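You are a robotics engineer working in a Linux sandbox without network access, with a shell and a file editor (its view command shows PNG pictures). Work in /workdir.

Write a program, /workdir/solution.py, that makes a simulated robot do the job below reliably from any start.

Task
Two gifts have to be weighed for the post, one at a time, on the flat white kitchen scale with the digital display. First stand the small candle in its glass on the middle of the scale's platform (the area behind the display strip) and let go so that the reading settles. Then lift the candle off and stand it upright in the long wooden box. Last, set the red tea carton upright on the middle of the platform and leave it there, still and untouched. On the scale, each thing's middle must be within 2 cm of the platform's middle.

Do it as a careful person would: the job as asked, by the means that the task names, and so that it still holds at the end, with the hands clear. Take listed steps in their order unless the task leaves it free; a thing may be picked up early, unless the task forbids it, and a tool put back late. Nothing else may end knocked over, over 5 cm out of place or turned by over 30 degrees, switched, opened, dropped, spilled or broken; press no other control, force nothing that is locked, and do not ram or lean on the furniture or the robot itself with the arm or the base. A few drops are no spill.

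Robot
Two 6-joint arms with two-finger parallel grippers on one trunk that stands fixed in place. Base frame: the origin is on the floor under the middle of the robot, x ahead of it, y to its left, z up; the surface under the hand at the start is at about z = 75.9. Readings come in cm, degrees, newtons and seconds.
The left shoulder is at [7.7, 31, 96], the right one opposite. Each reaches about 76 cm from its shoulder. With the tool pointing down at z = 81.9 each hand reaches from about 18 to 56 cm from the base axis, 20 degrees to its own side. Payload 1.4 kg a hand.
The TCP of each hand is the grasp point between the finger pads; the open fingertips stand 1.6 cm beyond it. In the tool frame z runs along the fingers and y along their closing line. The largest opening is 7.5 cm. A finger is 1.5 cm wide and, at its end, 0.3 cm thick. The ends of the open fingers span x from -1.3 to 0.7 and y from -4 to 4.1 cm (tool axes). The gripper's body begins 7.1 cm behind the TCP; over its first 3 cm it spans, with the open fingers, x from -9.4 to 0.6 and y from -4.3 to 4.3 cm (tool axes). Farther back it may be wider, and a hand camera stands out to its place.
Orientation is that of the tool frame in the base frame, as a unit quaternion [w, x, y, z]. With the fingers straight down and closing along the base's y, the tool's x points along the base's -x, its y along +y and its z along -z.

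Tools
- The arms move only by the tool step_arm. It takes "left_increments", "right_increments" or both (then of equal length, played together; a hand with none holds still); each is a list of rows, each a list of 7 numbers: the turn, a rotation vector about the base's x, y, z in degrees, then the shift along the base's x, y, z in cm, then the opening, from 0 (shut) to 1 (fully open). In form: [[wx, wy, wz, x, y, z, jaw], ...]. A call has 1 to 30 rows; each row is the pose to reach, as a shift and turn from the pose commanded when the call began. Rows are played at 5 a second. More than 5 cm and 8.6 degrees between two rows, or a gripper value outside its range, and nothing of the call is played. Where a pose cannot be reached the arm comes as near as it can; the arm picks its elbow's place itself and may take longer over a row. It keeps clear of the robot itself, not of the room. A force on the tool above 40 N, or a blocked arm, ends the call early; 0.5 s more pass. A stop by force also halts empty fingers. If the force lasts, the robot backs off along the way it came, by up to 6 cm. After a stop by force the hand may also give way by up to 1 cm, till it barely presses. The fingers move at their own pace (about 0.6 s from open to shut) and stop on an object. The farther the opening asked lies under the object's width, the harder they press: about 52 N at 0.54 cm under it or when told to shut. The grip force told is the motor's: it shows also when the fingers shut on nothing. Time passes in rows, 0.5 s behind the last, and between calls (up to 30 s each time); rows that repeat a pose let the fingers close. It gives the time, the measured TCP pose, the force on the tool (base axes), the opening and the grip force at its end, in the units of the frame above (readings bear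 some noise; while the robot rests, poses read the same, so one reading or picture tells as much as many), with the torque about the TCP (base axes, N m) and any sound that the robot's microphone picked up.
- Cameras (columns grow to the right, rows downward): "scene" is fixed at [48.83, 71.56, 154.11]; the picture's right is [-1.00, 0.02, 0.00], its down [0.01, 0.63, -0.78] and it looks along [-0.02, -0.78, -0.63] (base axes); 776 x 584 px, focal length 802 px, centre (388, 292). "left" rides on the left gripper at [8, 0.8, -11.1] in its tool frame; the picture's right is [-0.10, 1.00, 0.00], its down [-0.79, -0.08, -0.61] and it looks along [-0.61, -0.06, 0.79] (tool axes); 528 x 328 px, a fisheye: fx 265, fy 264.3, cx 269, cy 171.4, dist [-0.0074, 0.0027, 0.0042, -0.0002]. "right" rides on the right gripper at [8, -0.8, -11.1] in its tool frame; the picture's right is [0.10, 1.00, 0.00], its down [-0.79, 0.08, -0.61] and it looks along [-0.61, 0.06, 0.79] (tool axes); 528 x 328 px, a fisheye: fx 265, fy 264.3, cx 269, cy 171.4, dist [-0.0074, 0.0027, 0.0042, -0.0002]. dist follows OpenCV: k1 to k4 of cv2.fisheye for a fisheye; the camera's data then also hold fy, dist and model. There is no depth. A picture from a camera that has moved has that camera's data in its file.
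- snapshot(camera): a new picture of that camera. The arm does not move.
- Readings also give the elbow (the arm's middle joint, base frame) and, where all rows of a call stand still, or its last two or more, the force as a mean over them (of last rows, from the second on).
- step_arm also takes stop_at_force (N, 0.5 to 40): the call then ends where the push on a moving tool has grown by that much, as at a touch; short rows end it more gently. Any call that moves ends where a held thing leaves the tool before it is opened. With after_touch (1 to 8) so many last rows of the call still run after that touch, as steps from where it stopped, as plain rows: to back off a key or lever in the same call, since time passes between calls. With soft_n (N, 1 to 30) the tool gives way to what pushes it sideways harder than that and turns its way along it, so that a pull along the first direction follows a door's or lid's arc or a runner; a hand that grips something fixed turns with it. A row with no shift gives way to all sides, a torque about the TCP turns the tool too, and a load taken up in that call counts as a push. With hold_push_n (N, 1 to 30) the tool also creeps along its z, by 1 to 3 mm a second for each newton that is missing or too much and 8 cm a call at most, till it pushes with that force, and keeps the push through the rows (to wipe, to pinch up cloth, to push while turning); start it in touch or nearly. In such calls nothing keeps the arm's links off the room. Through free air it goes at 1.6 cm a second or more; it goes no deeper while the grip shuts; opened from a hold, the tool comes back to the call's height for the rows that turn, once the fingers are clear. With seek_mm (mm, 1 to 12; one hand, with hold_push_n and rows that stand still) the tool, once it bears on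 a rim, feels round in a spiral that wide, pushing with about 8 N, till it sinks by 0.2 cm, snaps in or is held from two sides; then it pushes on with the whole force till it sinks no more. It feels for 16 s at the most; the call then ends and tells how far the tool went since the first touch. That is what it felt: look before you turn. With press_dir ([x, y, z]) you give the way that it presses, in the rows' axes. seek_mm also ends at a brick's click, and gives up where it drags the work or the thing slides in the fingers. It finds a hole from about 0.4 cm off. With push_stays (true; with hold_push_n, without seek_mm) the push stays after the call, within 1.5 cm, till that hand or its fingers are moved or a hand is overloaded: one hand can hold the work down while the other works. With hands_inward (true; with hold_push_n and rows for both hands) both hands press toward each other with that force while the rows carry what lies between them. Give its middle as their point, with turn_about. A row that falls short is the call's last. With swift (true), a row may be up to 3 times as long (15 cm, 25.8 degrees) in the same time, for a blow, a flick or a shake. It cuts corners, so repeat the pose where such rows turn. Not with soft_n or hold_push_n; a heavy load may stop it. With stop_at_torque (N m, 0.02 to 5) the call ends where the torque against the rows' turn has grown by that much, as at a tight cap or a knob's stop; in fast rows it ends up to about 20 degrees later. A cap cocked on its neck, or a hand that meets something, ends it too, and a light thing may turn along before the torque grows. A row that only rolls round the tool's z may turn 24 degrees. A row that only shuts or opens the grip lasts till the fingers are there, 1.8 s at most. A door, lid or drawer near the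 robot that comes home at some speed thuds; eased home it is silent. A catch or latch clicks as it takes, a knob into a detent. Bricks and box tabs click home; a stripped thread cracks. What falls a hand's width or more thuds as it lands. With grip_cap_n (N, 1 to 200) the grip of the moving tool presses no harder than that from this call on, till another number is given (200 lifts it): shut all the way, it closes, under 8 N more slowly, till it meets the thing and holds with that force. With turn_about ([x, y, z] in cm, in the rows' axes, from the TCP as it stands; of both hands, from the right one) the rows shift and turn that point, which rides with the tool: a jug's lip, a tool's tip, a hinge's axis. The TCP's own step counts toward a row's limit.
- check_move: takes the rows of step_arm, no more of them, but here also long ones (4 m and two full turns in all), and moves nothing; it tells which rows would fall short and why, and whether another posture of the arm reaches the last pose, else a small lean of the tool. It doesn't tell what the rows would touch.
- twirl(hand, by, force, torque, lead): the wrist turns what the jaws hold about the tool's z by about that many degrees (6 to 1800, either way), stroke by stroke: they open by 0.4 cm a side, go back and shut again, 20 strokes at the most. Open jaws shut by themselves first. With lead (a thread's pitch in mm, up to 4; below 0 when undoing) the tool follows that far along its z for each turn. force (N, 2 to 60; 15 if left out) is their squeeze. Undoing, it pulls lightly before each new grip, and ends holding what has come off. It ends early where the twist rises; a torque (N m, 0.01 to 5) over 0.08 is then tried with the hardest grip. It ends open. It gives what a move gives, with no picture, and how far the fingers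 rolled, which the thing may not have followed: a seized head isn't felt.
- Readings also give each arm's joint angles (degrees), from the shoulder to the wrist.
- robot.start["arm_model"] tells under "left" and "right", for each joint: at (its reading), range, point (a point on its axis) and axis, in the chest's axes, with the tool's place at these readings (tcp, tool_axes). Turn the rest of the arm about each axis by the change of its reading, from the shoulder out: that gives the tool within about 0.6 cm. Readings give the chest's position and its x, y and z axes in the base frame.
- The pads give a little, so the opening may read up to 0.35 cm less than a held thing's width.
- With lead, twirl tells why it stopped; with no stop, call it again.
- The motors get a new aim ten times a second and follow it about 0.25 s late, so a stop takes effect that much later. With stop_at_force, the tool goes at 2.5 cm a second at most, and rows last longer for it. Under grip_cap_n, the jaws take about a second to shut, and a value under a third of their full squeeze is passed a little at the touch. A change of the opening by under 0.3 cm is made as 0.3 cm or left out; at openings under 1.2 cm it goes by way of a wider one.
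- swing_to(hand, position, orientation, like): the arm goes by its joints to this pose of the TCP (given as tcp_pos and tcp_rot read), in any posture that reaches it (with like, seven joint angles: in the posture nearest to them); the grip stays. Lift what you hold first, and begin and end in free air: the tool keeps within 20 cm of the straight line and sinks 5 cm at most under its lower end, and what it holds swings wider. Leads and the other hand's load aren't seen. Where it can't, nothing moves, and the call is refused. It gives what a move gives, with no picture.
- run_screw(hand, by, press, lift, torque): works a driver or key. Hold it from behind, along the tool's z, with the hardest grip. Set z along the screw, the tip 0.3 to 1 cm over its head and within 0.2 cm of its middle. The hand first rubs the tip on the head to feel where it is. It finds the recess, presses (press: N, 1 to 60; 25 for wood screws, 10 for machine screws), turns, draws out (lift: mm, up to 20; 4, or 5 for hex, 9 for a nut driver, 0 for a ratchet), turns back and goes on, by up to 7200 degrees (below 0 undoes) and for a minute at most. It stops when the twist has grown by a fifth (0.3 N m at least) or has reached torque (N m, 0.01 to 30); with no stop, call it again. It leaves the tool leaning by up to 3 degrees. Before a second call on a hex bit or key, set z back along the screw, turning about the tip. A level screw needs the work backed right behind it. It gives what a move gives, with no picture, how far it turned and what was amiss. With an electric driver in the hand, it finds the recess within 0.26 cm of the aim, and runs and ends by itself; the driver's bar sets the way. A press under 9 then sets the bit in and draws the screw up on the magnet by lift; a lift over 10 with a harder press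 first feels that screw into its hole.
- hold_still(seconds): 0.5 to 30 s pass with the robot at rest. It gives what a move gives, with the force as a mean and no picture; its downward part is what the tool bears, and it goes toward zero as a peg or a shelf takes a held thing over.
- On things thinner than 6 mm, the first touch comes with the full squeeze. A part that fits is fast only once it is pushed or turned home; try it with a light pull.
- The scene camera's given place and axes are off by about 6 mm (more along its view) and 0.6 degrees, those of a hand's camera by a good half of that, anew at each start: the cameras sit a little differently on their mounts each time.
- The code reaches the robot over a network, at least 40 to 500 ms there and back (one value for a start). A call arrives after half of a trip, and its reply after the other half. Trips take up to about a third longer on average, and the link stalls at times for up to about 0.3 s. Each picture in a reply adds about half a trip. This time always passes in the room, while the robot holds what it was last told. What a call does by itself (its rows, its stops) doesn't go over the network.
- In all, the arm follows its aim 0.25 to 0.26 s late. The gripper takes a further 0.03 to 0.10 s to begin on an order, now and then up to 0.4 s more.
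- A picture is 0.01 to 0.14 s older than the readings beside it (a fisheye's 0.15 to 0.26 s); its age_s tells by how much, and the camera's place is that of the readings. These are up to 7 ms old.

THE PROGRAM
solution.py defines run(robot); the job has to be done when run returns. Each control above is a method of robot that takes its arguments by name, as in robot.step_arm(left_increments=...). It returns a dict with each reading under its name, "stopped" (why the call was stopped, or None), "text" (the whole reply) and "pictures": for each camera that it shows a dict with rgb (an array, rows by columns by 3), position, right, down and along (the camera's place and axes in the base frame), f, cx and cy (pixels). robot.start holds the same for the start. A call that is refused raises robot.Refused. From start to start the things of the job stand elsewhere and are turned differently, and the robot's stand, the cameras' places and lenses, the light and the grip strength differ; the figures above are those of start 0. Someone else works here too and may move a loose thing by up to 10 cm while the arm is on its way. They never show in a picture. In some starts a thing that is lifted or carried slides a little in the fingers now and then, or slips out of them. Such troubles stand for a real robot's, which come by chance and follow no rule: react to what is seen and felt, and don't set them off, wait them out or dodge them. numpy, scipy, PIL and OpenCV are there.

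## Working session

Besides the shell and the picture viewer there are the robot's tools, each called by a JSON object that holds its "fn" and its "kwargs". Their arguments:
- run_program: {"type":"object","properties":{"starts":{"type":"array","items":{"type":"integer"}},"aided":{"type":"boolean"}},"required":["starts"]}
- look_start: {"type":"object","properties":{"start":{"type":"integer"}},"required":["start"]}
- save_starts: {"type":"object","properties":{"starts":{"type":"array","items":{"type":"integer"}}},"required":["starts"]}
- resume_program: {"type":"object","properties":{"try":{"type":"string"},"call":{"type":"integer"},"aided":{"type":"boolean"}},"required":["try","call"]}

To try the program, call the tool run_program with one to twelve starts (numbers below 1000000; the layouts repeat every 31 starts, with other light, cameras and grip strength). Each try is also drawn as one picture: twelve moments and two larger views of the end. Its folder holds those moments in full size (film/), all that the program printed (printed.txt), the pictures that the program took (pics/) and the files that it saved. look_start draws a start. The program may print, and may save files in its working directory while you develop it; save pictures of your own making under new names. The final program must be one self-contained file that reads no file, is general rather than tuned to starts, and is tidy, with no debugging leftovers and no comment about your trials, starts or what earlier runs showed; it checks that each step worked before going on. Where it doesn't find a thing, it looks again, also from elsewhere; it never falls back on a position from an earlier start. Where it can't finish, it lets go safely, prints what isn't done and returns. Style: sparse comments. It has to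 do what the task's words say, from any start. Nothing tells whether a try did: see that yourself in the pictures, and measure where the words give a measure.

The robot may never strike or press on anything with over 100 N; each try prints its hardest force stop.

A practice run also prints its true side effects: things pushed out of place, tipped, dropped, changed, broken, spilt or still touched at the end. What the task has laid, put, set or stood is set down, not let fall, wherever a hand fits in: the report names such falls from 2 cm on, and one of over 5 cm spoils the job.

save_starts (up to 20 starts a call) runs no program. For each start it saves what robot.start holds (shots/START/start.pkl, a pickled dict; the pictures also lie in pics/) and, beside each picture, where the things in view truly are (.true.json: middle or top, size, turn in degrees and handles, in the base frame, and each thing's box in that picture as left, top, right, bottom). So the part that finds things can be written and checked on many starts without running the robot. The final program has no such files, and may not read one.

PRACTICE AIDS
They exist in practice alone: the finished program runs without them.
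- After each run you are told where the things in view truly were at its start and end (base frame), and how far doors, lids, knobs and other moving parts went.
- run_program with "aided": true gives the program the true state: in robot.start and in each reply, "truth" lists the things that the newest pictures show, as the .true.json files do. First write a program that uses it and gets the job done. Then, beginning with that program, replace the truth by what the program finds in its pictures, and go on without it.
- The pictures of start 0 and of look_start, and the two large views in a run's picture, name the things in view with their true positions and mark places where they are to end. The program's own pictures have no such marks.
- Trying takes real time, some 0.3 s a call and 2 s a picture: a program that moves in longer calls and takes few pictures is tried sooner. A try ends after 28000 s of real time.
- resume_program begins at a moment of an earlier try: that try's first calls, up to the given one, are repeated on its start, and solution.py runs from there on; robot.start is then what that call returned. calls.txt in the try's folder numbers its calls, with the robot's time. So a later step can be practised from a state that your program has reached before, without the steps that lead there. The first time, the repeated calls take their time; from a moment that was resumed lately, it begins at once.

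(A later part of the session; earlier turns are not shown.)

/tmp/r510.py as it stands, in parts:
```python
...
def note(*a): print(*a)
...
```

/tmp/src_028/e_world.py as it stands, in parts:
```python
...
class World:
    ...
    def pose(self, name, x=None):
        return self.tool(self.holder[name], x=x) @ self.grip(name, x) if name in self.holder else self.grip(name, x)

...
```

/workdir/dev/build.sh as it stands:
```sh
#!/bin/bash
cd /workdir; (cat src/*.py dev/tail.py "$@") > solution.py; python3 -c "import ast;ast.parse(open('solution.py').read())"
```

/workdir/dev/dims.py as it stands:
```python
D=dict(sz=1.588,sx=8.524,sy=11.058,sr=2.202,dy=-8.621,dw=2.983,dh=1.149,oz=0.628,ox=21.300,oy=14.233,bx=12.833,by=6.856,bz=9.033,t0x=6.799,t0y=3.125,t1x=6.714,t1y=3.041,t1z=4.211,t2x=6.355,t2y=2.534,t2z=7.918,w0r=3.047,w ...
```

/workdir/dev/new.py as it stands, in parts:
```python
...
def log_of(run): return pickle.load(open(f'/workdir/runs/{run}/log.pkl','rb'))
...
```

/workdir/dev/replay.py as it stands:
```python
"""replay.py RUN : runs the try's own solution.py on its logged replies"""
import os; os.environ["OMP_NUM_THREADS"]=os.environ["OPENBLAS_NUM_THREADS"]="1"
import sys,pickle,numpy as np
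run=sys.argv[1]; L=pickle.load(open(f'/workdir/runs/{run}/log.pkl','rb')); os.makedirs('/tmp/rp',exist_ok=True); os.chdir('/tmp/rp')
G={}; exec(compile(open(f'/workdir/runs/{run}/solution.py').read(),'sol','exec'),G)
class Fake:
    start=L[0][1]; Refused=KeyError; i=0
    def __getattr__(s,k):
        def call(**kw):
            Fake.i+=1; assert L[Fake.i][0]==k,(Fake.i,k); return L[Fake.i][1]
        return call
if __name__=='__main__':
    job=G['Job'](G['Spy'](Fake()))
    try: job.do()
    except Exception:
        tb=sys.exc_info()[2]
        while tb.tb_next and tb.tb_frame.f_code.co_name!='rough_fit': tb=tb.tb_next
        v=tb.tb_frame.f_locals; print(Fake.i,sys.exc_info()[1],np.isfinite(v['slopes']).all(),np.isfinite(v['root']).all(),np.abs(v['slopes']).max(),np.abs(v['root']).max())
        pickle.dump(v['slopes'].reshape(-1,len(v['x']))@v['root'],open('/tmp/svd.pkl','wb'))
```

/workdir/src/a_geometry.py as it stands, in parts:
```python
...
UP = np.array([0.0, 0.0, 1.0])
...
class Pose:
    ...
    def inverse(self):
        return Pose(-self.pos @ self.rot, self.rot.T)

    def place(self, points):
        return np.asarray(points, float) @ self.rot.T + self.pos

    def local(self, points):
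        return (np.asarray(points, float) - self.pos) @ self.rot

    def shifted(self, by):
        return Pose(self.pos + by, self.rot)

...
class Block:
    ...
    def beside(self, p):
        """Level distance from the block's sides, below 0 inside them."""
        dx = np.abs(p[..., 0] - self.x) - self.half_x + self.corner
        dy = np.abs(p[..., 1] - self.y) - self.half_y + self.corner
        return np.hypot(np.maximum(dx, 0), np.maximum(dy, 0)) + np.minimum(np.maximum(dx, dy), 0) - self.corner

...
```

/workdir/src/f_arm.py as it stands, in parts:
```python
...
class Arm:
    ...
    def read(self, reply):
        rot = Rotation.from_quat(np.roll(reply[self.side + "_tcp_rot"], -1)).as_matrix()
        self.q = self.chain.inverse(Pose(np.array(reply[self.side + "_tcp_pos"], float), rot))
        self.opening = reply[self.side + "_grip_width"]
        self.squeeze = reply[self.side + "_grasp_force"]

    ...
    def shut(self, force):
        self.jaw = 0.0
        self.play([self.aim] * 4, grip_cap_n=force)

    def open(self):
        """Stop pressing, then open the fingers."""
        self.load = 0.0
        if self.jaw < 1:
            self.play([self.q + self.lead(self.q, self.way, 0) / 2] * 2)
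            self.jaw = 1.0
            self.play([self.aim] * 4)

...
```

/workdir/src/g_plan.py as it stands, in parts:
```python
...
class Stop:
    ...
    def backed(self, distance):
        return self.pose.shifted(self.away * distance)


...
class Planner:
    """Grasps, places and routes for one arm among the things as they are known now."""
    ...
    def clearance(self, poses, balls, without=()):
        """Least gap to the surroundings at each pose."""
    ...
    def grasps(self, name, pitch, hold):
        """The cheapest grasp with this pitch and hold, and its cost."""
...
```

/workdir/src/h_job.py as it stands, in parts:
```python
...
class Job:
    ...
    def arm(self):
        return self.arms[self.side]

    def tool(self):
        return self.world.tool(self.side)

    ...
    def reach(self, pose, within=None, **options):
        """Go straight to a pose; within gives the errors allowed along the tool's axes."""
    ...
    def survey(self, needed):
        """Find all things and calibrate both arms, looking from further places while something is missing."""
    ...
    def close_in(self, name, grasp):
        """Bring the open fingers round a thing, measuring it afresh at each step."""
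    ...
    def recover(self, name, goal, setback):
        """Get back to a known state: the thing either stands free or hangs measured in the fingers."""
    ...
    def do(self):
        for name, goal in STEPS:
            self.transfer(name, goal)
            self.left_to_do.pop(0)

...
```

View /tmp/m.png

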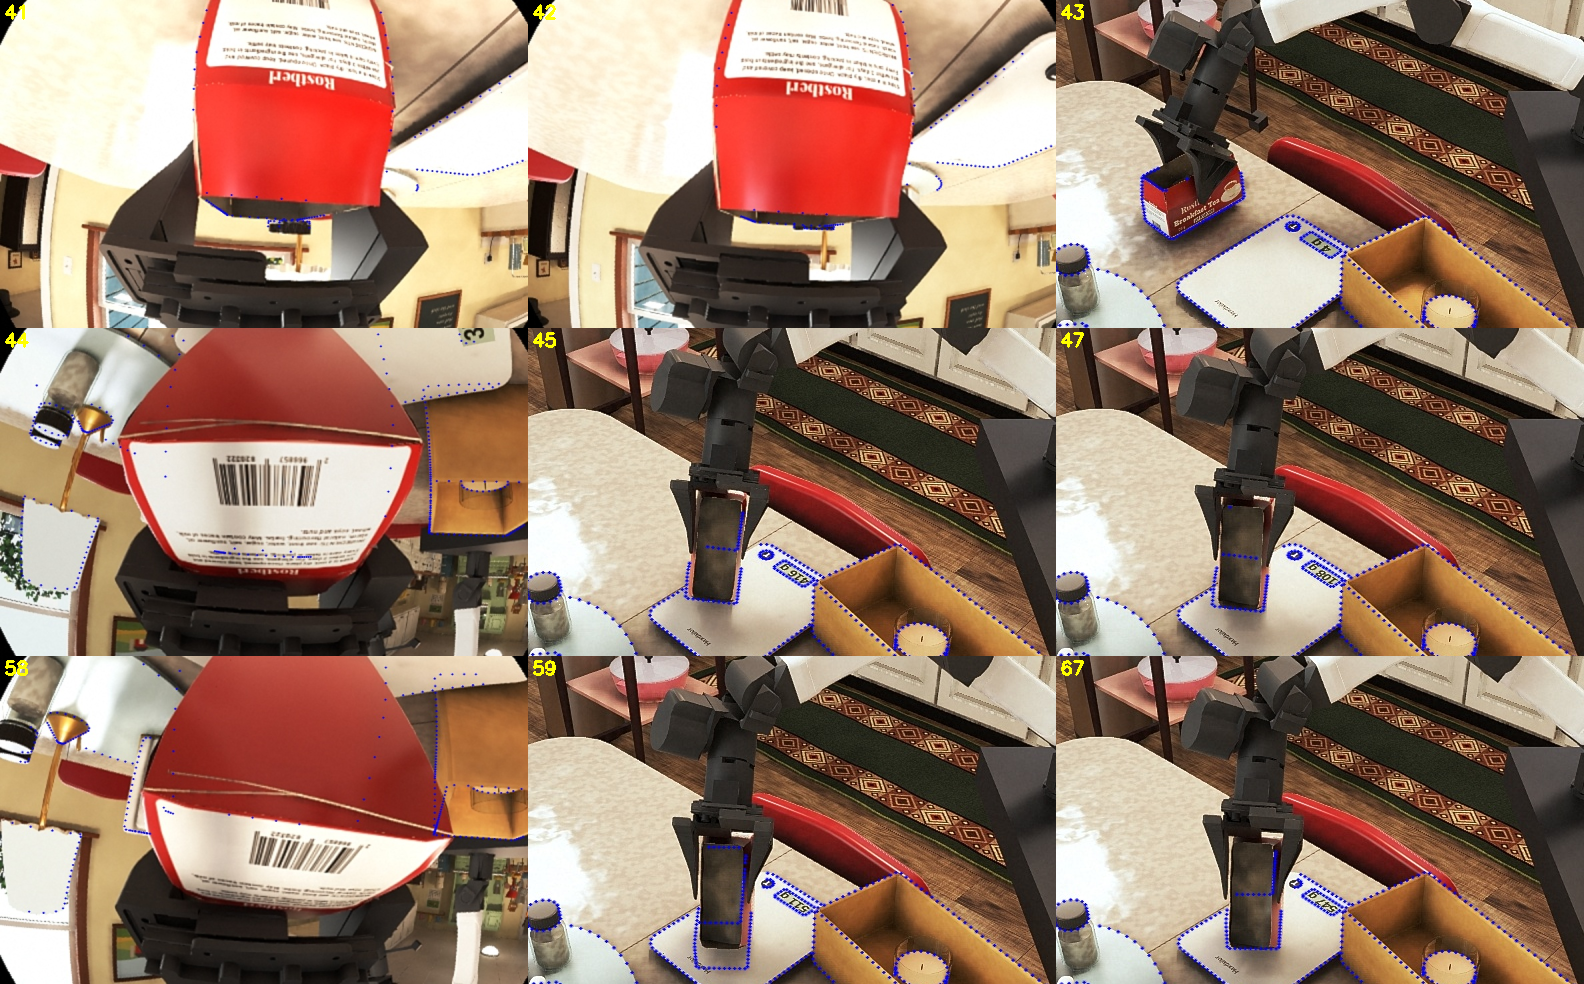

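```bash
cd /workdir; cat > /tmp/w.py <<'E'
exec(open('/workdir/dev/new.py').read())
for run in sorted(glob.glob('runs/034_*')+glob.glob('runs/026_*')):
    run=os.path.basename(run); L=log_of(run); out=[]; cur=None
    for k,r in L:
        if k!='step_arm': continue
        s='left' if 'left_increments' in r['kw'] else 'right'
        if r['kw'].get('grip_cap_n')==8: cur=[]; out.append(cur)
        if r['kw'][s+'_increments'][-1][6]>0.5 or r['kw'].get('grip_cap_n')==40: cur=None
        if cur is not None: cur.append(r[s+'_grip_width'])
    print(run,[' '.join('%.2f'%x for x in c[:7]) for c in out])
E
python3 /tmp/w.py
cat > /tmp/c518.py <<'E'
import sys; sys.argv=['x','034_start518']
exec(open('/workdir/dev/replay.py').read().split("if __name__")[0])
P=G['Planner']; oc=P.carry
def carry(s,name,goal):
    path=oc(s,name,goal)
    if name=='carton':
        here=s.world.tool(s.side); held=here.inverse()@s.world.pose(name); balls=G['load_balls'](name,held)
        sc=s.world.pose('scale')
        for q in path[::2]:
            t=s.world.tool(s.side,q); c=t@held
            print(np.round(c.pos,1),'yaw %.0f'%G['bearing'](c.rot[:,0]),'gap %.1f'%s.clearance([t],balls)[0],'beside scale %.1f'%G['KINDS']['scale'].blocks[0].beside(sc.local(t.place(balls[:,:3]))).min())
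        sys.exit()
    return path
P.carry=carry
G['Job'](G['Spy'](Fake())).do()
E
python3 /tmp/c518.py
```

```text
026_start105 ['6.51 6.51 6.51 6.51 6.51 6.51 6.51']
026_start114 ['6.52 6.52 6.52 6.52 6.52 6.52 6.52']
026_start121 ['6.51 6.51 6.51 6.51 6.51 6.51 6.51']
026_start303 ['6.47 6.47 6.47 6.47 6.47 6.47 6.47']
026_start308 ['6.52 6.52 6.52 6.52 6.52 6.52 6.52']
026_start339 ['6.50 6.50 6.50 6.50 6.50 6.50 6.50']
026_start349 []
026_start364 ['6.49 6.49 6.49 6.49 6.49 6.49 6.49']
026_start370 ['6.50 6.50 6.50 6.50 6.50 6.50 6.50']
026_start398 ['6.48 6.48 6.48 6.48 6.48 6.48 6.48']
026_start408 ['6.49 6.40 6.40 6.40 6.40 6.40 6.40']
026_start410 ['6.51 6.51 6.51 6.51 6.51 6.51 6.51']
034_start512 ['6.51 6.50 6.50 6.50 6.51 6.50 6.50']
034_start513 ['6.47 6.47 6.47 6.47 6.47 6.47 6.47']
034_start514 ['6.48 6.48 6.48 6.48 6.48 6.48 6.48']
034_start515 ['6.49 6.49 6.05 6.05', '6.50 6.50 6.50 6.50 6.50 6.50 6.50']
034_start516 ['6.52 6.50 6.05 6.02', '6.52 6.52 6.50 6.50 6.50 6.50']
034_start517 ['6.50 6.50 6.50 6.50 6.50 6.50 6.50']
034_start518 ['6.50 6.50 6.10 6.10 6.13 6.11 6.14', '6.49 6.49 6.49 6.49 6.49 6.49 6.49']
034_start519 ['6.47 6.47 6.47 6.47 6.47 6.47 6.47']
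034_start520 ['6.50 6.50 6.50 6.50 6.50 6.50 6.50']
034_start521 ['6.51 6.47 6.47 6.47 6.47 6.47 6.47']
034_start522 ['6.46 6.46 6.46 6.46 6.46 6.46 6.53']
034_start523 ['6.51 6.51 6.51 6.51 6.51 6.51 6.51']
Setback: the place is out of reach
[ 65.5 -24.   77.9] yaw 43 gap 1.8 beside scale 7.3
[ 65.5 -24.   78.4] yaw 43 gap 2.3 beside scale 7.3
[ 65.5 -24.   78.4] yaw 43 gap 2.3 beside scale 7.3
[ 64.6 -23.7  78.4] yaw 46 gap 2.3 beside scale 6.3
[ 63.8 -23.5  78.4] yaw 49 gap 2.3 beside scale 5.2
[ 62.9 -23.2  78.4] yaw 52 gap 2.3 beside scale 4.0
[ 62.1 -22.9  78.4] yaw 55 gap 2.4 beside scale 2.9
[ 61.2 -22.6  79.4] yaw 58 gap 2.4 beside scale 1.8
[ 60.4 -22.4  80.4] yaw 61 gap 2.7 beside scale 0.7
[ 59.5 -22.1  80.4] yaw 64 gap 2.6 beside scale -0.3
[ 58.6 -21.8  80.4] yaw 67 gap 2.6 beside scale -1.4
[ 57.8 -21.6  80.4] yaw 70 gap 2.6 beside scale -2.4
[ 56.9 -21.3  80.4] yaw 73 gap 2.6 beside scale -3.5
[ 56.1 -21.   80.4] yaw 76 gap 2.6 beside scale -4.5
[ 55.2 -20.7  80.4] yaw 79 gap 2.6 beside scale -5.5
[ 54.4 -20.5  80.4] yaw 82 gap 2.6 beside scale -6.5
[ 53.5 -20.2  80.4] yaw 85 gap 2.6 beside scale -6.3
[ 53.7 -18.8  80.4] yaw 85 gap 2.6 beside scale -7.3
[ 53.8 -17.4  80.4] yaw 85 gap 2.6 beside scale -8.0
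[ 54.  -16.   80.4] yaw 85 gap 2.6 beside scale -8.1
[ 54.1 -14.6  80.4] yaw 85 gap 2.6 beside scale -8.4
[ 54.3 -13.2  80.4] yaw 85 gap 2.6 beside scale -8.4
[ 54.4 -11.8  80.4] yaw 85 gap 2.6 beside scale -8.1
[ 54.5 -10.4  80.4] yaw 85 gap 2.6 beside scale -8.0
[54.7 -9.  80.4] yaw 85 gap 2.6 beside scale -8.2
[54.8 -7.6 80.4] yaw 85 gap 2.6 beside scale -8.5
[54.8 -7.6 80.4] yaw 85 gap 2.6 beside scale -8.5
```

```bash
cd /workdir; cat > /tmp/wid.py <<'E'

def _do(self):
    w = self.world
    self.survey(("carton", "scale"))
    side = "right" if w.pose("carton").pos[0] > 55 else "left"
    self.side = side
    cost, grasp = Planner(w, side).grasps("carton", 35, (4.8, 0))
    for k in range(3):
        try:
            stop = self.close_in("carton", grasp); break
        except Setback as e: note("FAILED", e); self.recover("carton", "scale", e)
    for h in (4.8, 4.0, 3.3, 5.3, 5.8, 6.3, 6.8, 7.5, 8.2):
        self.reach(stop.pose.shifted(UP * (h - 4.8)), within=(.2, .3, .2))
        self.arm.shut(8)
        note("WIDTH", h, "%.2f" % (self.tool().pos[2] - 76), self.arm.opening, self.arm.squeeze)
        self.arm.open()
    self.reach(stop.backed(10))
    self.left_to_do = []
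Job.do = _do
E
dev/build.sh /tmp/wid.py; echo ok
```

```text
ok
```

{"fn": "run_program", "kwargs": {"starts": [1], "aided": true}}

```text
start 1: the program ran to its end; ended at 177 s after 80 calls; force stops 0; side effects: none; picture: runs/035_start1/film.png
truly, at the start (base frame, cm): jar candle middle [71.2, -16.8, 80.1], turned 135.0 degrees; kitchen scale pan top [57.1, 2.3, 77.8], turned -135.0 degrees; peg box top [67.6, 29.0, 76.7], turned -37.0 degrees; tea box middle [41.0, -9.9, 79.9], turned 135.0 degrees; kitchen scale tare button middle [45.9, 5.7, 77.9], slid to -0.0 (shut 0.0, open 0.2); kitchen scale middle [55.9, 3.5, 76.9], turned -135.0 degrees; peg box middle [67.6, 29.0, 80.5], turned -37.0 degrees; table pepper shaker middle [60.0, -21.8, 81.0], turned 135.0 degrees; table salt shaker middle [63.3, -26.5, 81.0], turned 135.0 degrees
truly, at the end (base frame, cm): jar candle middle [71.2, -16.8, 80.1], turned 135.0 degrees; kitchen scale pan top [57.1, 2.3, 77.8], turned -135.0 degrees; peg box top [67.6, 29.0, 76.7], turned -37.0 degrees; tea box middle [50.7, -9.7, 79.9], turned 136.0 degrees
truly, parts that move: kitchen scale tare button slides from 0 (shut) to 2 (open) mm: -0 at the start, -0 to -0 on the way, -0 at the end; table lamp switch turns from 0 (shut) to 50 (open) degrees: 50 at the start, 50 to 50 on the way, 50 at the end
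calls 81 cpu 42
```

```bash
cd /workdir && grep WIDTH runs/035_start1/dev.txt; wc -l src/*.py; cat dev/final.sh dev/build.sh
```

```text
[35 t99] WIDTH 4.8 4.85 6.53 9.7
[42 t109] WIDTH 4.0 3.56 6.53 8.8
[47 t117] WIDTH 3.3 3.24 6.53 9.9
[51 t124] WIDTH 5.3 5.65 6.5 9.8
[55 t130] WIDTH 5.8 6.05 6.5 9.3
[59 t137] WIDTH 6.3 6.37 6.5 9.3
[63 t144] WIDTH 6.8 6.80 6.04 7.7
[70 t155] WIDTH 7.5 7.43 6.04 9.8
[76 t164] WIDTH 8.2 8.52 6.01 11.0
  152 src/a_geometry.py
  202 src/b_shapes.py
  100 src/c_camera.py
  121 src/d_kin.py
  444 src/e_world.py
  126 src/f_arm.py
  295 src/g_plan.py
  316 src/h_job.py
 1756 total
#!/bin/bash
cd /workdir; cat src/*.py | grep -v '#DEV' > solution.py; python3 -c "import ast;ast.parse(open('solution.py').read())"
#!/bin/bash
cd /workdir; (cat src/*.py dev/tail.py "$@") > solution.py; python3 -c "import ast;ast.parse(open('solution.py').read())"
```

```bash
cd /workdir && cat src/h_job.py
```

```text
# ---------------------------------------------------------------- the job

STEPS = (("candle", "scale"), ("candle", "box"), ("carton", "scale"))
NEEDED = ("scale", "box", "carton", "candle") #DEV
PARK_AZIMUTH = 55
SETBACKS_ALLOWED, DEAD_ENDS_ALLOWED = 14, 3
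BRISK, GENTLE, SLOW = 3.5, 1.2, 0.8
ON_MIDDLE = 1.2
SETTLING_S = 4


class Job:
    def __init__(self, robot):
        self.robot = robot
        self.arms = {side: Arm(robot, side) for side in SIDES}
        self.world = World(self.arms)
        self.left_to_do = list(STEPS)
        self.side = "left"
        self.views = []
        self.taken_from = self.taken_width = None
        self.retakes = 0

    # ------------------------------------------------------------ moving the arm at work

    @property
    def arm(self):
        return self.arms[self.side]

    def tool(self):
        return self.world.tool(self.side)

    def planner(self):
        return Planner(self.world, self.side)

    def go(self, path, speed, **options):
        if not self.arm.chain.can_follow(path[-1:]):
            raise Setback("the place is out of reach")
        self.arm.follow(paced(self.arm.chain, self.arm.q, path, speed), **options)

    def travel(self, goal):
        if np.abs(goal - self.arm.q).max() > 2:
            self.go(self.planner().travel(goal), BRISK)

    def face(self, point, pitch, aside=0):
        azimuth = bearing(point[:2] - self.arm.chain.base[:2]) + aside * SIDES[self.side]
        self.travel(self.planner().tucked(azimuth, pitch))

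    def park(self, sides=SIDES):
        for self.side in sides:
            self.travel(self.planner().tucked(PARK_AZIMUTH * SIDES[self.side]))

    def reach(self, pose, within=None, **options):
        """Go straight to a pose; within gives the errors allowed along the tool's axes."""
        self.go(self.planner().straight(self.tool(), pose), SLOW, **options)
        for _ in range(3 if within else 0):
            off = pose.pos - self.tool().pos
            if np.all(np.abs(off @ pose.rot) < within):
                break
            self.arm.correct(off)

    # ------------------------------------------------------------ looking

    def picture(self, camera):
        if camera in self.arms:
            return self.world.view(camera, self.arms[camera].picture())
        return self.world.view(camera, self.robot.snapshot(camera=camera)["pictures"][camera])

    def look(self, watched=(), scene=False):
        self.views = [self.picture(camera) for camera in [self.side] + ["scene"] * scene]
        seen = self.world.update(self.views, watched)
        report(self, self.views) #DEV
        return seen

    def survey(self, needed):
        """Find all things and calibrate both arms, looking from further places while something is missing."""
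        self.park()
        views = [self.picture("scene")]
        for aside in (0, 30, -30):
            for self.side in SIDES:
                for pitch in (10, 38):
                    self.face(TABLE_AREA[0], pitch, aside)
                    views.append(self.picture(self.side))
                self.park([self.side])
            self.world.survey(views)
            report(self, views) #DEV
            if len(self.world.things) == len(KINDS):
                return
        for name in needed:
            if name not in self.world.things:
                raise NoWay(f"the {name} cannot be found")

    def locate(self, name, goal):
        """See where a thing stands now that the hand is off it, from farther back if need be."""
        for pitch in (None, 10, 38):
            if pitch:
                self.face(self.world.pose(name).pos, pitch)
            self.world.belief.loosen(name, NUDGE_SPREAD)
            if name in self.look((name, goal), scene=True):
                return
        self.survey((name, goal))

    def spots(self, goal):
        """Where a thing may be stood, each place with its cost."""
        pose = self.world.pose(goal)
        if goal == "scale":
            return [(pose.place(PLATFORM_MIDDLE), 0)]
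        return [(pose.place([x, 0, BOX_FLOOR]), (x / 7) ** 2) for x in (0, -3, 3, -6, 6)]

    def is_at(self, name, goal):
        place = self.world.pose(goal).local(self.world.pose(name).pos)[:2]
        if goal == "scale":
            return length(place - PLATFORM_MIDDLE[:2]) < ON_MIDDLE
        return bool(np.all(np.abs(place) < np.subtract(BOX_INSIDE, CANDLE_RADIUS - 1)))

    # ------------------------------------------------------------ picking up

    def close_in(self, name, grasp):
        """Bring the open fingers round a thing, measuring it afresh at each step."""
        world = self.world
        planned = {other: world.pose(other) for other in world.things}
        self.travel(world.readings_for(self.side, grasp.stop(name, planned[name]).backed(APPROACH)))
        was_in = False
        for step in range(12):
            world.belief.loosen(name, NUDGE_SPREAD)
            seen = step > 0 and name in self.look([name]) or name in self.look([name], scene=True)
            if not seen and (step == 0 or world.in_view(self.views, name)):
                raise Setback(f"the {name} is not where it was")
            if any(length(world.pose(other).pos - pose.pos) > 2 for other, pose in planned.items()):
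                raise Setback("something has been moved")
            stop = grasp.stop(name, world.pose(name))
            off = self.tool().local(stop.pose.pos)
            note("off", off) #DEV
            short = (self.tool().pos - world.pose(name).pos) @ way_out(heading(stop.pose), 0)
            if np.all(np.abs(off) < (0.6, 0.4, 0.6)) and (name == "carton" or short < max(grasp.hold[1], 0.6) + 0.3):
                return stop
            askew, blocked = abs(off[1]) > 0.1 + 0.03 * step, was_in and length(off) > 1
            was_in = length(off) < 4 and not (askew or blocked)
            if was_in:
                self.reach(stop.pose, in_touch=True)
            elif length(off) < 7.5:
                self.reach(stop.backed(3), within=(0.5, 0.1, 0.5))
            else:
                self.reach(stop.backed(6), within=(0.6, 0.3, 0.6))
        raise Setback(f"the fingers do not get round the {name}")

    def holds(self, name):
        narrowest, widest = GIFTS[name].widths
        return self.arm.squeeze > 2 and narrowest < self.arm.opening < widest

    def check_hold(self, name):
        if not self.holds(name) or abs(self.arm.opening - self.taken_width) > 0.35:
            raise Setback(f"the {name} does not sit in the fingers")

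    def find_in_fingers(self, name):
        self.world.attach(name, self.side, SLID_SPREAD)
        return name in self.look(scene=True)

    def pick(self, name, grasp):
        self.park([side for side in SIDES if side != grasp.side])
        self.side = grasp.side
        stop = self.close_in(name, grasp)
        self.arm.shut(GIFTS[name].squeeze)
        self.taken_from, self.taken_width = self.world.pose(name).pos, self.arm.opening
        self.check_hold(name)
        self.world.attach(name, self.side)
        self.reach(self.tool().shifted(1.5 * UP + stop.away), load=GIFTS[name].weight)
        self.check_hold(name)
        self.look(scene=True)

    # ------------------------------------------------------------ setting down

    def hover(self, name, spots):
        """Carry the held thing over the best of the spots; gives that spot and the tool's turn there."""
        planner, held = self.planner(), self.world.grip(name)
        stop = planner.placing(name, spots, held)
        if stop.cost == np.inf:
            raise NoWay(f"there is no room to set the {name} down")
        spot = stop.pose.place(held.pos)
        self.go(planner.carry(name, stop.pose.shifted(UP * planner.height_to_clear(spot))), GIFTS[name].speed)
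        self.check_hold(name)
        return Pose(spot, stop.pose.rot)

    def bring(self, name, goal):
        """Carry the held thing over its place and measure both again from there."""
        world = self.world
        before = world.pose(goal)
        target = self.hover(name, self.spots(goal))
        world.belief.loosen(name, HELD_SPREAD)
        seen = self.look([goal], scene=True)
        if goal not in seen:
            raise NoWay(f"the {goal} is not where it was")
        if length(world.pose(goal).pos - before.pos) > 1.5:
            raise Setback(f"the {goal} has been moved")
        if name not in seen and self.find_in_fingers(name):
            raise Setback(f"the {name} has shifted in the fingers")
        return Pose(world.pose(goal).place(before.local(target.pos)), target.rot)

    def below(self, name):
        """The spot right under the held thing, and the tool's present turn."""
        foot = self.world.pose(name).pos
        return Pose(np.r_[foot[:2], self.world.ground(name, foot[:2])], self.tool().rot)

    def set_down(self, name, target):
        """Lower the held thing till its support has the weight, then let go."""
        pose = target.shifted(-target.rot @ self.world.grip(name).pos)
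        if self.tool().pos[2] > pose.pos[2] + 0.8:
            self.reach(pose.shifted(0.8 * UP), within=(0.4, 0.3, 0.4))
            self.check_hold(name)
        for depth in (0.5, 1.1, 1.7, 2.3):
            self.reach(pose.shifted(-depth * UP), load=0, in_touch=True)
            note("down", depth, self.tool().pos - pose.pos) #DEV
            if self.tool().pos[2] - pose.pos[2] > 0.3 - depth:
                break
        self.retakes = 0
        self.let_go(name)

    def let_go(self, name):
        if name in self.world.holder:
            self.world.stand(name, self.world.pose(name))
        self.arm.open()
        planner = self.planner()
        if planner.clearance([self.tool()], planner.hand, without=["robot"])[0] < 3:
            self.go(planner.withdrawal(), GENTLE)

    # ------------------------------------------------------------ the steps

    def hangs(self, name, setback):
        """Whether a thing is still borne by the fingers; after a short fall they only close on its top again."""
        if name not in self.world.holder or not self.holds(name):
            return False
        return not isinstance(setback, Slip) or self.world.pose(name).pos[2] - self.below(name).pos[2] > 4.5

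    def recover(self, name, goal, setback):
        """Get back to a known state: the thing either stands free or hangs measured in the fingers."""
        if self.hangs(name, setback):
            self.taken_width = self.arm.opening
            self.find_in_fingers(name)
            if self.planner().can_stand(name, self.below(name).pos):
                self.set_down(name, self.below(name))
            elif isinstance(setback, NoWay):
                self.set_down(name, self.hover(name, [(self.taken_from, 0)]))
            else:
                return
        else:
            if name in self.world.holder:
                self.retakes = 2  # it has slipped out: even where it fell into its place, it is stood anew
            self.let_go(name)
        if isinstance(setback, NoWay):
            self.survey((name, goal))
        elif name in self.world.things:
            self.locate(name, goal)

    def attempt(self, name, goal):
        world = self.world
        if name not in world.things or goal not in world.things:
            self.survey((name, goal))
        if name not in world.holder and (self.retakes > 0 or not self.is_at(name, goal)):
            self.retakes -= 1
            grasp = plan_move(world, name, self.spots(goal))
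            if grasp is None:
                raise NoWay(f"no arm can take the {name} to the {goal}")
            self.pick(name, grasp)
        if name in world.holder:
            self.set_down(name, self.bring(name, goal))
            self.locate(name, goal)
        if goal == "scale" and self.is_at(name, goal):
            self.park()
            self.robot.hold_still(seconds=SETTLING_S)
            self.look(scene=True)
        if not self.is_at(name, goal):
            raise Setback(f"the {name} does not stand where it should")

    def transfer(self, name, goal):
        """Move a thing onto the scale or into the box, starting over after each setback."""
        setbacks = []
        while len(setbacks) < SETBACKS_ALLOWED and sum(isinstance(s, NoWay) for s in setbacks) < DEAD_ENDS_ALLOWED:
            try:
                if setbacks:
                    self.recover(name, goal, setbacks[-1])
                return self.attempt(name, goal)
            except Setback as setback:
                print(f"Setback: {setback}")
                note(f"AGAIN {setback}") #DEV
                setbacks.append(setback)
        raise setbacks[-1]

    def do(self):
        for name, goal in STEPS:
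            self.transfer(name, goal)
            self.left_to_do.pop(0)

    def finish(self):
        """Stand down whatever is still held, and take the hands away."""
        name = self.left_to_do[0][0] if self.left_to_do else None
        if name in self.world.holder and self.holds(name):
            self.taken_width = self.arm.opening
            with suppress(Setback):
                self.set_down(name, self.hover(name, [(self.taken_from, 0)]))
        if name in self.world.holder and self.holds(name):
            with suppress(Setback):
                self.set_down(name, self.below(name))
        with suppress(Setback):
            self.let_go(name)
            self.park()


def run(robot):
    job = Job(robot)
    try:
        job.do()
    except (Setback, np.linalg.LinAlgError) as reason:
        print(f"Giving up: {reason}")
    finally:
        job.finish()
    for name, goal in job.left_to_do:
        print(f"Not done: the {name} {'on the scale' if goal == 'scale' else 'in the box'}")
```

```bash
cd /workdir && cat src/g_plan.py src/f_arm.py
```

```text
# ---------------------------------------------------------------- planning

STAND = Block(16, 43, 0, TABLE, 86.5)
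ARM_FOOT = drum(4, -10, 4)
APPROACH = 11.0
LEAST_SLACK, LEAST_ROOM, LEAST_CLEARANCE = 0.65, 2.5, -0.4
TUCK_RADIUS, TUCK_HEIGHT = 27, 103
HEIGHT_COST, CLIMB_COST, LENGTH_COST = 0.15, 0.4, 0.7


@dataclass(frozen=True)
class Gift:
    weight: float
    squeeze: float
    speed: float
    widths: tuple
    holds: dict  # the cost of each place for the TCP: (height, distance short of the middle)


GIFTS = {"candle": Gift(2.2, 40, 2.0, (5.5, 7.3), {(4.4, 0): 0, (5.2, 0): 0.25, (5.2, 0.6): 1, (6.2, 1.6): 18}),
         "carton": Gift(0.6, 8, 1.2, (4.8, 7.0), {(4.8, 0): 0, (4.8, 2): 1, (5.2, 4): 3, (5.4, 5.5): 8})}


@dataclass
class Stop:
    """A tool pose at a thing, and the way from there into the free."""
    pose: Pose
    away: np.ndarray
    cost: float

    def backed(self, distance):
        return self.pose.shifted(self.away * distance)


@dataclass
class Grasp:
    side: str
    yaw: float
    pitch: float
    hold: tuple
    slope: float = 90

    def stop(self, name, thing):
        """The grasp on a thing as it stands now; the carton is taken across its width."""
        yaw = self.yaw + (wrap(bearing(thing.rot[:, 0]) - self.yaw, 180) if KINDS[name].period else 0)
        height, short = self.hold
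        leaning = Pose(thing.pos, turn(np.degrees(np.cross(UP, thing.rot[:, 2]))))
        pose = leaning @ tool_pose(height * UP + short * way_out(yaw, 0), yaw, self.pitch)
        return Stop(pose, leaning.rot @ way_out(yaw, self.slope), 0)


def way_out(yaw, slope):
    return about_z(yaw) @ [-np.cos(np.radians(slope)), 0, np.sin(np.radians(slope))]


def heading(tool):
    return bearing(tool.rot[:, 1]) - 90


def span(start, end):
    """Length of the way between two poses, two degrees counting as a cm."""
    return max(length(end.pos - start.pos), length(turn_between(start.rot, end.rot)) / 2)


def crowding(clearance):
    return np.maximum(2.5 - clearance, 0) ** 2


class Planner:
    """Grasps, places and routes for one arm among the things as they are known now."""

    def __init__(self, world, side):
        self.world, self.side = world, side
        self.chain = world.arms[side].chain
        self.solids = {name: [(world.pose(name), block) for block in KINDS[name].blocks]
                       for name in world.things if name not in world.holder}
        self.solids["robot"] = [(upright(0, 0, 0), STAND), (upright(*self.chain.base), ARM_FOOT)]
        self.solids["chairs"] = world.chairs
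        self.hand = hand_balls(FULL_OPENING)

    def clearance(self, poses, balls, without=()):
        """Least gap to the surroundings at each pose."""
        points = np.array([pose.place(balls[:, :3]) for pose in poses])
        gap = points[..., 2] - TABLE
        middle = points.mean((0, 1))
        size = length(points - middle).max() + 8
        for pose, block in [s for name in self.solids if name not in without for s in self.solids[name]]:
            if block.distance(pose.local(middle)) < size:
                gap = np.minimum(gap, block.distance(pose.local(points)))
        return (gap - balls[:, 3]).min(1)

    def strain(self, pose):
        """Cost of a pose for the joints; infinite where they cannot take it."""
        q = self.world.readings_for(self.side, pose)
        room, slack = self.chain.room(q), min(self.chain.slack(q), self.chain.slack(self.chain.inverse(pose)))
        if slack < LEAST_SLACK or room < LEAST_ROOM:
            return np.inf
        wrist_turn = ((q[4] - 90) / 60) ** 2 + (q[5] / 120) ** 2
        return 0.5 * max(2.5 - slack, 0) ** 2 + 0.03 * max(10 - room, 0) ** 2 + wrist_turn

    def rate(self, name, thing, pose, yaw, slopes):
        """The best way in and out for the hand at a thing that stands at this pose."""
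        best = Stop(pose, UP, np.inf), 90
        strain = self.strain(pose)
        if strain < np.inf:
            body = self.hand[self.hand[:, 2] < -5]
            for slope in slopes:
                away = way_out(yaw, slope)
                poses = [pose.shifted(away * d) for d in (0, 2, 4.5, 7.5, APPROACH)]
                gaps = self.clearance(poses, self.hand, without=[name])
                own = min(KINDS[name].blocks[0].distance(thing.local(p.place(body[:, :3]))).min() for p in poses[:3])
                cost = strain + self.strain(poses[-1]) / 3 + crowding(gaps).mean() + crowding(gaps.min()) \
                    + crowding(own + 1) + ((slope - slopes[0]) / 60) ** 2
                if min(gaps.min(), own) > LEAST_CLEARANCE and cost < best[0].cost:
                    best = Stop(pose, away, cost), slope
        return best

    def yaws_toward(self, point, step):
        return bearing(point[:2] - self.chain.base[:2]) + np.arange(-90, 91, step)

    def grasps(self, name, pitch, hold):
        """The cheapest grasp with this pitch and hold, and its cost."""
        thing = self.world.pose(name)
        yaws = bearing(thing.rot[:, 0]) + np.array([0, 180]) if KINDS[name].period else self.yaws_toward(thing.pos, 7.5)
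        best = np.inf, None
        for yaw in yaws:
            grasp = Grasp(self.side, yaw, pitch, hold)
            stop, grasp.slope = self.rate(name, thing, grasp.stop(name, thing).pose, yaw, slopes_for(pitch))
            if stop.cost < best[0]:
                best = stop.cost, grasp
        return best

    def tipping_risk(self, name, yaw):
        """The narrow carton is steadiest on the scale's edge when it crosses it aslant."""
        if name != "carton" or "scale" not in self.solids:
            return 0
        return 4 * np.cos(2 * np.radians(yaw - bearing(self.world.pose("scale").rot[:, 0]))) ** 2

    def placing(self, name, spots, held):
        """The cheapest way to stand a thing, held at this pose in the tool frame, on one of the spots."""
        best = Stop(None, UP, np.inf)
        load = load_balls(name, held)
        pitch = bearing(-held.rot[[2, 0], 2])
        for spot, spot_cost in spots:
            for yaw in self.yaws_toward(spot, 15):
                pose = tool_pose(spot, yaw, pitch)
                pose = pose.shifted(spot - pose.place(held.pos))
                stop, _ = self.rate(name, pose @ held, pose, yaw, slopes_for(pitch))
                stop.cost += spot_cost + self.tipping_risk(name, yaw)
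                if stop.cost < best.cost:
                    above = [pose.shifted(UP * h) for h in (3, 6.5, self.height_to_clear(spot))]
                    gaps = np.minimum(self.clearance(above, self.hand, [name]), self.clearance(above, load, [name]))
                    stop.cost += crowding(gaps.min()) + self.strain(above[-1]) / 3
                    if gaps.min() > 0 and stop.cost < best.cost:
                        best = stop
        return best

    def can_stand(self, name, spot):
        """Whether the held thing hangs low over this spot and would stand clear of all else there."""
        thing = self.world.pose(name)
        stood = upright(*spot, bearing(thing.rot[:, 0])).shifted(0.5 * UP)
        return thing.pos[2] - spot[2] < 2.5 and self.clearance([stood], load_balls(name, upright(0, 0, 0)))[0] > 0.2

    def height_to_clear(self, spot):
        """How high above a spot the way down begins."""
        in_box = "box" in self.solids and BOX_HULL.beside(self.world.pose("box").local(spot)) < 0
        return BOX_HEIGHT + 1.5 if in_box else 3.0

    # ------------------------------------------------------------ routes, as lists of joint readings

    def tucked(self, azimuth, pitch=20):
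        pose = tool_pose([*(self.chain.base + about_z(azimuth)[:, 0] * TUCK_RADIUS)[:2], TUCK_HEIGHT], azimuth, pitch)
        return self.chain.inverse(pose)

    def straight(self, start, end):
        """Readings along a straight line between two poses."""
        count = int(span(start, end)) + 1
        return [self.world.readings_for(self.side, start.toward(end, (k + 1) / count)) for k in range(count)]

    def route_cost(self, path, balls):
        if not self.chain.can_follow(path):
            return np.inf
        poses = [self.world.tool(self.side, q) for q in path]
        gaps = np.concatenate([self.clearance(poses[i:i + 8], balls) for i in range(0, len(poses), 8)])
        if gaps.min() < min(gaps[0], gaps[-1], 0.8) - 0.5:
            return np.inf
        return crowding(gaps).sum() + 0.03 * len(path)

    def cheapest(self, paths, balls, surcharges=0):
        """The route that keeps clearest."""
        costs = np.array([self.route_cost(path, balls) for path in paths]) + surcharges
        note("  routes", costs) #DEV
        if min(costs) == np.inf:
            raise NoWay("there is no free way for the arm")
        return paths[int(np.argmin(costs))]

    def travel(self, goal):
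        """A route for the empty hand to these joint readings."""
        start, here = self.world.arms[self.side].q, self.world.tool(self.side)
        tucks = [self.tucked(self.chain.sign * q[0]) for q in (start, goal)]
        outward = unit((here.pos - self.chain.base) * (1, 1, 0))
        rises = [[]] + [self.straight(here, here.shifted(by)) for by in (6 * UP, 14 * UP, 9 * outward + 5 * UP)]
        paths = [rise + joint_line([rise[-1] if rise else start, *via, goal])
                 for rise in rises for via in ([], tucks[:1], tucks[1:], tucks)]
        return self.cheapest(paths, self.hand + [0, 0, 0, 1])

    def withdrawal(self):
        """A straight way into the free for the open hand, along the gap between its fingers."""
        here = self.world.tool(self.side)
        slopes = slopes_for(bearing(-here.rot[2, [2, 0]]))
        ends = [here.shifted(way_out(heading(here), slope) * distance)
                for slope in slopes for distance in (APPROACH, APPROACH / 2)]
        surcharges = 15 * crowding(self.clearance(ends, self.hand) - 2) + 5 * (np.arange(len(ends)) > 0)
        return self.cheapest([self.straight(here, end) for end in ends], self.hand, surcharges)

    def skim(self, corners, balls):
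        """Poses along a track, as low as keeps them clear, and what that way costs."""
        track = [a.toward(b, k / count) for a, b in zip(corners, corners[1:])
                 for count in [int(span(a, b) / 1.5) + 1] for k in range(count)]
        track = corners[:1] * 3 + track + corners[-1:] * 4
        first, last = corners[0].pos[2], corners[-1].pos[2]
        levels = min(first, last) + np.arange(19.0)
        climb = np.abs(levels[:, None] - levels)
        total, choices = 100 * np.abs(levels - first), []
        for pose in track:
            gaps = self.clearance([pose.at_height(level) for level in levels], balls)
            costs = total[:, None] + np.where(climb > 4, np.inf, CLIMB_COST * climb) \
                + (crowding(gaps) + HEIGHT_COST * (levels - levels[0])) * np.maximum(climb / 1.5, 1)
            choices.append(costs.argmin(0))
            total = costs.min(0)
        picked = [np.argmin(total + 100 * np.abs(levels - last))]
        for choice in choices[:0:-1]:
            picked.insert(0, choice[picked[0]])
        poses = [pose.at_height(levels[k]) for pose, k in zip(track, picked)]
        return poses[1:-1], HEIGHT_COST * sum(picked) + LENGTH_COST * len(track)

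    def carry(self, name, goal):
        """A low route for a held thing to this tool pose, keeping it upright; the carton is best turned early."""
        here = self.world.tool(self.side)
        balls = np.vstack([self.hand, load_balls(name, here.inverse() @ self.world.pose(name))])
        paths, surcharges = [], []
        for back, aside, turned in itertools.product((0, 5, 10), (0, -8, 8), (1, 0.5) if name == "carton" else [0.5]):
            backed = here.shifted(back * way_out(heading(here), 0))
            middle = backed.toward(goal, 0.5).shifted(aside * unit(np.cross(UP, goal.pos - backed.pos)))
            poses, surcharge = self.skim([here, backed, Pose(middle.pos, here.toward(goal, turned).rot), goal], balls)
            paths.append([q for a, b in zip([here, *poses], [*poses, goal]) for q in self.straight(a, b)])
            surcharges.append(surcharge + 30 * (1 - turned))
        return self.cheapest(paths, balls, surcharges)


def slopes_for(pitch):
    return [90 - pitch] + [slope for slope in (10, 40, 65, 90) if abs(slope - 90 + pitch) > 12]


def load_balls(name, held):
    """Points all over a held thing, in the tool frame."""
    points = KINDS[name].blocks[0].surface()
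    return np.c_[held.place(points), np.zeros(len(points))]


def joint_line(corners):
    return [a + (b - a) * (k + 1) / count for a, b in zip(corners, corners[1:])
            for count in [int(np.abs(b - a).max() / 1.5) + 1] for k in range(count)]


def paced(chain, start, path, speed):
    """One reading per row along a path, at up to speed cm a row; gently at both ends and near full stretch."""
    path = np.array([start, *path])
    rows = [max(span(chain.forward(a), chain.forward(b)) / speed, abs(b[2] - a[2]) / max(chain.bend(b) / 6, 3), 1e-6)
            for a, b in zip(path, path[1:])]
    gone = np.cumsum([0, *rows])
    count = int(gone[-1]) + 3
    steps = np.minimum(np.minimum(np.arange(count) + 1, count - np.arange(count) - 0.3), 3)
    marks = np.cumsum(steps) / steps.sum() * gone[-1]
    return list(np.array([np.interp(marks, gone, column) for column in path.T]).T)


def plan_move(world, name, spots):
    """The arm and grasp that suit both where a thing stands and where it goes."""
    options = []
    for side, pitch, (hold, hold_cost) in itertools.product(SIDES, range(0, 76, 5), GIFTS[name].holds.items()):
        cost, grasp = Planner(world, side).grasps(name, pitch, hold)
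        if grasp:
            options.append((cost + ((pitch - 25) / 40) ** 2 + hold_cost, grasp))
    best = np.inf, None
    for cost, grasp in sorted(options, key=lambda option: option[0]):
        if cost < best[0]:
            held = grasp.stop(name, world.pose(name)).pose.inverse() @ world.pose(name)
            total = cost + Planner(world, grasp.side).placing(name, spots, held).cost
            if total < best[0]:
                best = total, grasp
    note("plan", name, best) #DEV
    return best[1]


# ---------------------------------------------------------------- driving the soft joints

STIFFNESS = np.array([80.0, 80, 80, 10, 10, 10])  # N m per radian
FRICTION_LAG = np.array([0.2, 0.2, 0.6, 0.42, 0.3, 0.3])
SHOULDER_LAG_PER_CM = 0.0135
RESIDUAL_LIMIT = np.array([0.4, 0.8, 0.9, 1.2, 0.6, 0.6])
LEARNING_RATE = 0.4
LARGEST_MISS = 3.5
MAX_ROWS = 30


class Arm:
    """One arm, driven in joint readings; its aim leads by what friction and load hold back."""

    def __init__(self, robot, side):
        self.robot, self.side = robot, side
        self.chain = Chain(robot.start, side)
        self.read(robot.start)
        self.camera_at = self.chain.forward(self.q).local(robot.start["pictures"][side]["position"])
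        self.lose_aim()
        self.jaw = 1.0
        self.load = 0.0
        self.residual = {-1: np.zeros(6), 1: np.zeros(6)}

    def read(self, reply):
        rot = Rotation.from_quat(np.roll(reply[self.side + "_tcp_rot"], -1)).as_matrix()
        self.q = self.chain.inverse(Pose(np.array(reply[self.side + "_tcp_pos"], float), rot))
        self.opening = reply[self.side + "_grip_width"]
        self.squeeze = reply[self.side + "_grasp_force"]

    def lose_aim(self):
        """At the start and after a stop, the commanded pose is known only to lie near the measured one."""
        self.aim, self.way = self.q, np.zeros(6)
        self.aim_doubts = [0.75, 0.45, 0.3]

    def lead(self, q, way, load):
        """How far the aim has to lie beyond joints that move this way under this load."""
        tool, axes, points = self.chain.frames(q)
        torque = np.sum(axes * np.cross(tool.pos - points, UP * load), -1) / 100
        lag = FRICTION_LAG + SHOULDER_LAG_PER_CM * length((points[4] - points[1])[:2]) * (np.arange(6) == 1)
        return np.degrees(torque / STIFFNESS) + way * lag + sum((way == w) * self.residual[w] for w in (-1, 1))

    def play(self, aims, **options):
        """Send joint aims as rows, with rows put in between where two lie too far apart."""
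        poses = [self.chain.forward(self.aim)]
        for aim in aims:
            last, pose = poses[-1], self.chain.forward(aim)
            count = int(max(length(pose.pos - last.pos) / 4.8, length(turn_between(last.rot, pose.rot)) / 8.3)) + 1
            poses += [last.toward(pose, (k + 1) / count) for k in range(count)]
        for first in range(0, len(poses) - 1, MAX_ROWS):
            origin, *part = poses[first:first + MAX_ROWS + 1]
            rows = [[*turn_between(origin.rot, p.rot).tolist(), *(p.pos - origin.pos).tolist(), self.jaw] for p in part]
            try:
                reply = self.robot.step_arm(**{self.side + "_increments": rows}, **options)
            except self.robot.Refused as refusal:
                raise Setback(f"a move was refused: {refusal}") from refusal
            self.read(reply)
            self.aim = self.chain.inverse(part[-1])
            if reply["stopped"] or any("out of reach" in key for key in reply):
                self.lose_aim()
                note("STOPPED", reply["text"]) #DEV
                if reply["stopped"]:
                    raise (Slip if "left the tool" in reply["stopped"] else Setback)(reply["stopped"])
                if length(part[-1].pos - origin.pos) > 1:
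                    raise Setback("the arm fell short")

    def follow(self, path, load=None, in_touch=False):
        """Go through these joint readings, taking up or giving away load on the way."""
        loads = np.linspace(self.load, self.load if load is None else load, min(len(path), 3) + 1)[1:]
        way, driven = self.way.copy(), np.zeros(6, bool)
        idle_lead = self.aim - self.q - self.lead(self.q, way, self.load)
        turning_point, aims = self.q.copy(), []
        for i, q in enumerate(path):
            moves = np.abs(q - turning_point) > 0.03
            way[moves], turning_point[moves] = np.sign(q - turning_point)[moves], q[moves]
            driven |= moves
            self.load = loads[min(i, len(loads) - 1)]
            aims.append(self.chain.within_limits(q + self.lead(q, way, self.load) + idle_lead * ~driven))
        self.way = way
        self.play(aims + aims[-1:])
        if length(self.chain.forward(self.q).pos - self.chain.forward(path[-1]).pos) > LARGEST_MISS:
            self.play([self.q] * 2)
            raise Setback("the arm is held back")
        missed = self.aim - self.q - self.lead(self.q, way, self.load)
        note(f"  follow {self.side} n={len(path)} miss", self.chain.forward(self.q).pos - self.chain.forward(path[-1]).pos, way * driven, missed, self.opening) #DEV
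        if not in_touch:
            self.learn(missed * driven)

    def learn(self, missed):
        """Put a miss down to the aim while that is in doubt, and else to friction."""
        doubt = self.aim_doubts.pop(0) if self.aim_doubts else 0
        self.aim = self.aim - doubt * missed
        for way, residual in self.residual.items():
            residual += LEARNING_RATE * (1 - doubt) * missed * (self.way == way)
            np.clip(residual, -RESIDUAL_LIMIT, RESIDUAL_LIMIT, out=residual)

    def correct(self, shift):
        """Shift the tool a little by the three stiff joints alone."""
        tool, axes, points = self.chain.frames(self.q)
        slopes = np.radians(np.cross(axes, tool.pos - points))[:3].T
        change = np.linalg.solve(slopes.T @ slopes + 0.003 * np.eye(3), slopes.T @ shift)
        self.follow([self.q + np.r_[change, 0, 0, 0]])

    def shut(self, force):
        self.jaw = 0.0
        self.play([self.aim] * 4, grip_cap_n=force)

    def open(self):
        """Stop pressing, then open the fingers."""
        self.load = 0.0
        if self.jaw < 1:
            self.play([self.q + self.lead(self.q, self.way, 0) / 2] * 2)
            self.jaw = 1.0
            self.play([self.aim] * 4)

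    def picture(self):
        """A picture of the hand's camera, taken once the arm has stopped swaying."""
        for _ in range(4):
            picture = self.robot.snapshot(camera=self.side)["pictures"][self.side]
            if length(self.chain.forward(self.q).place(self.camera_at) - picture["position"]) < 0.2:
                break
            note("SWAY") #DEV
            self.read(self.robot.hold_still(seconds=1))
        return picture
```

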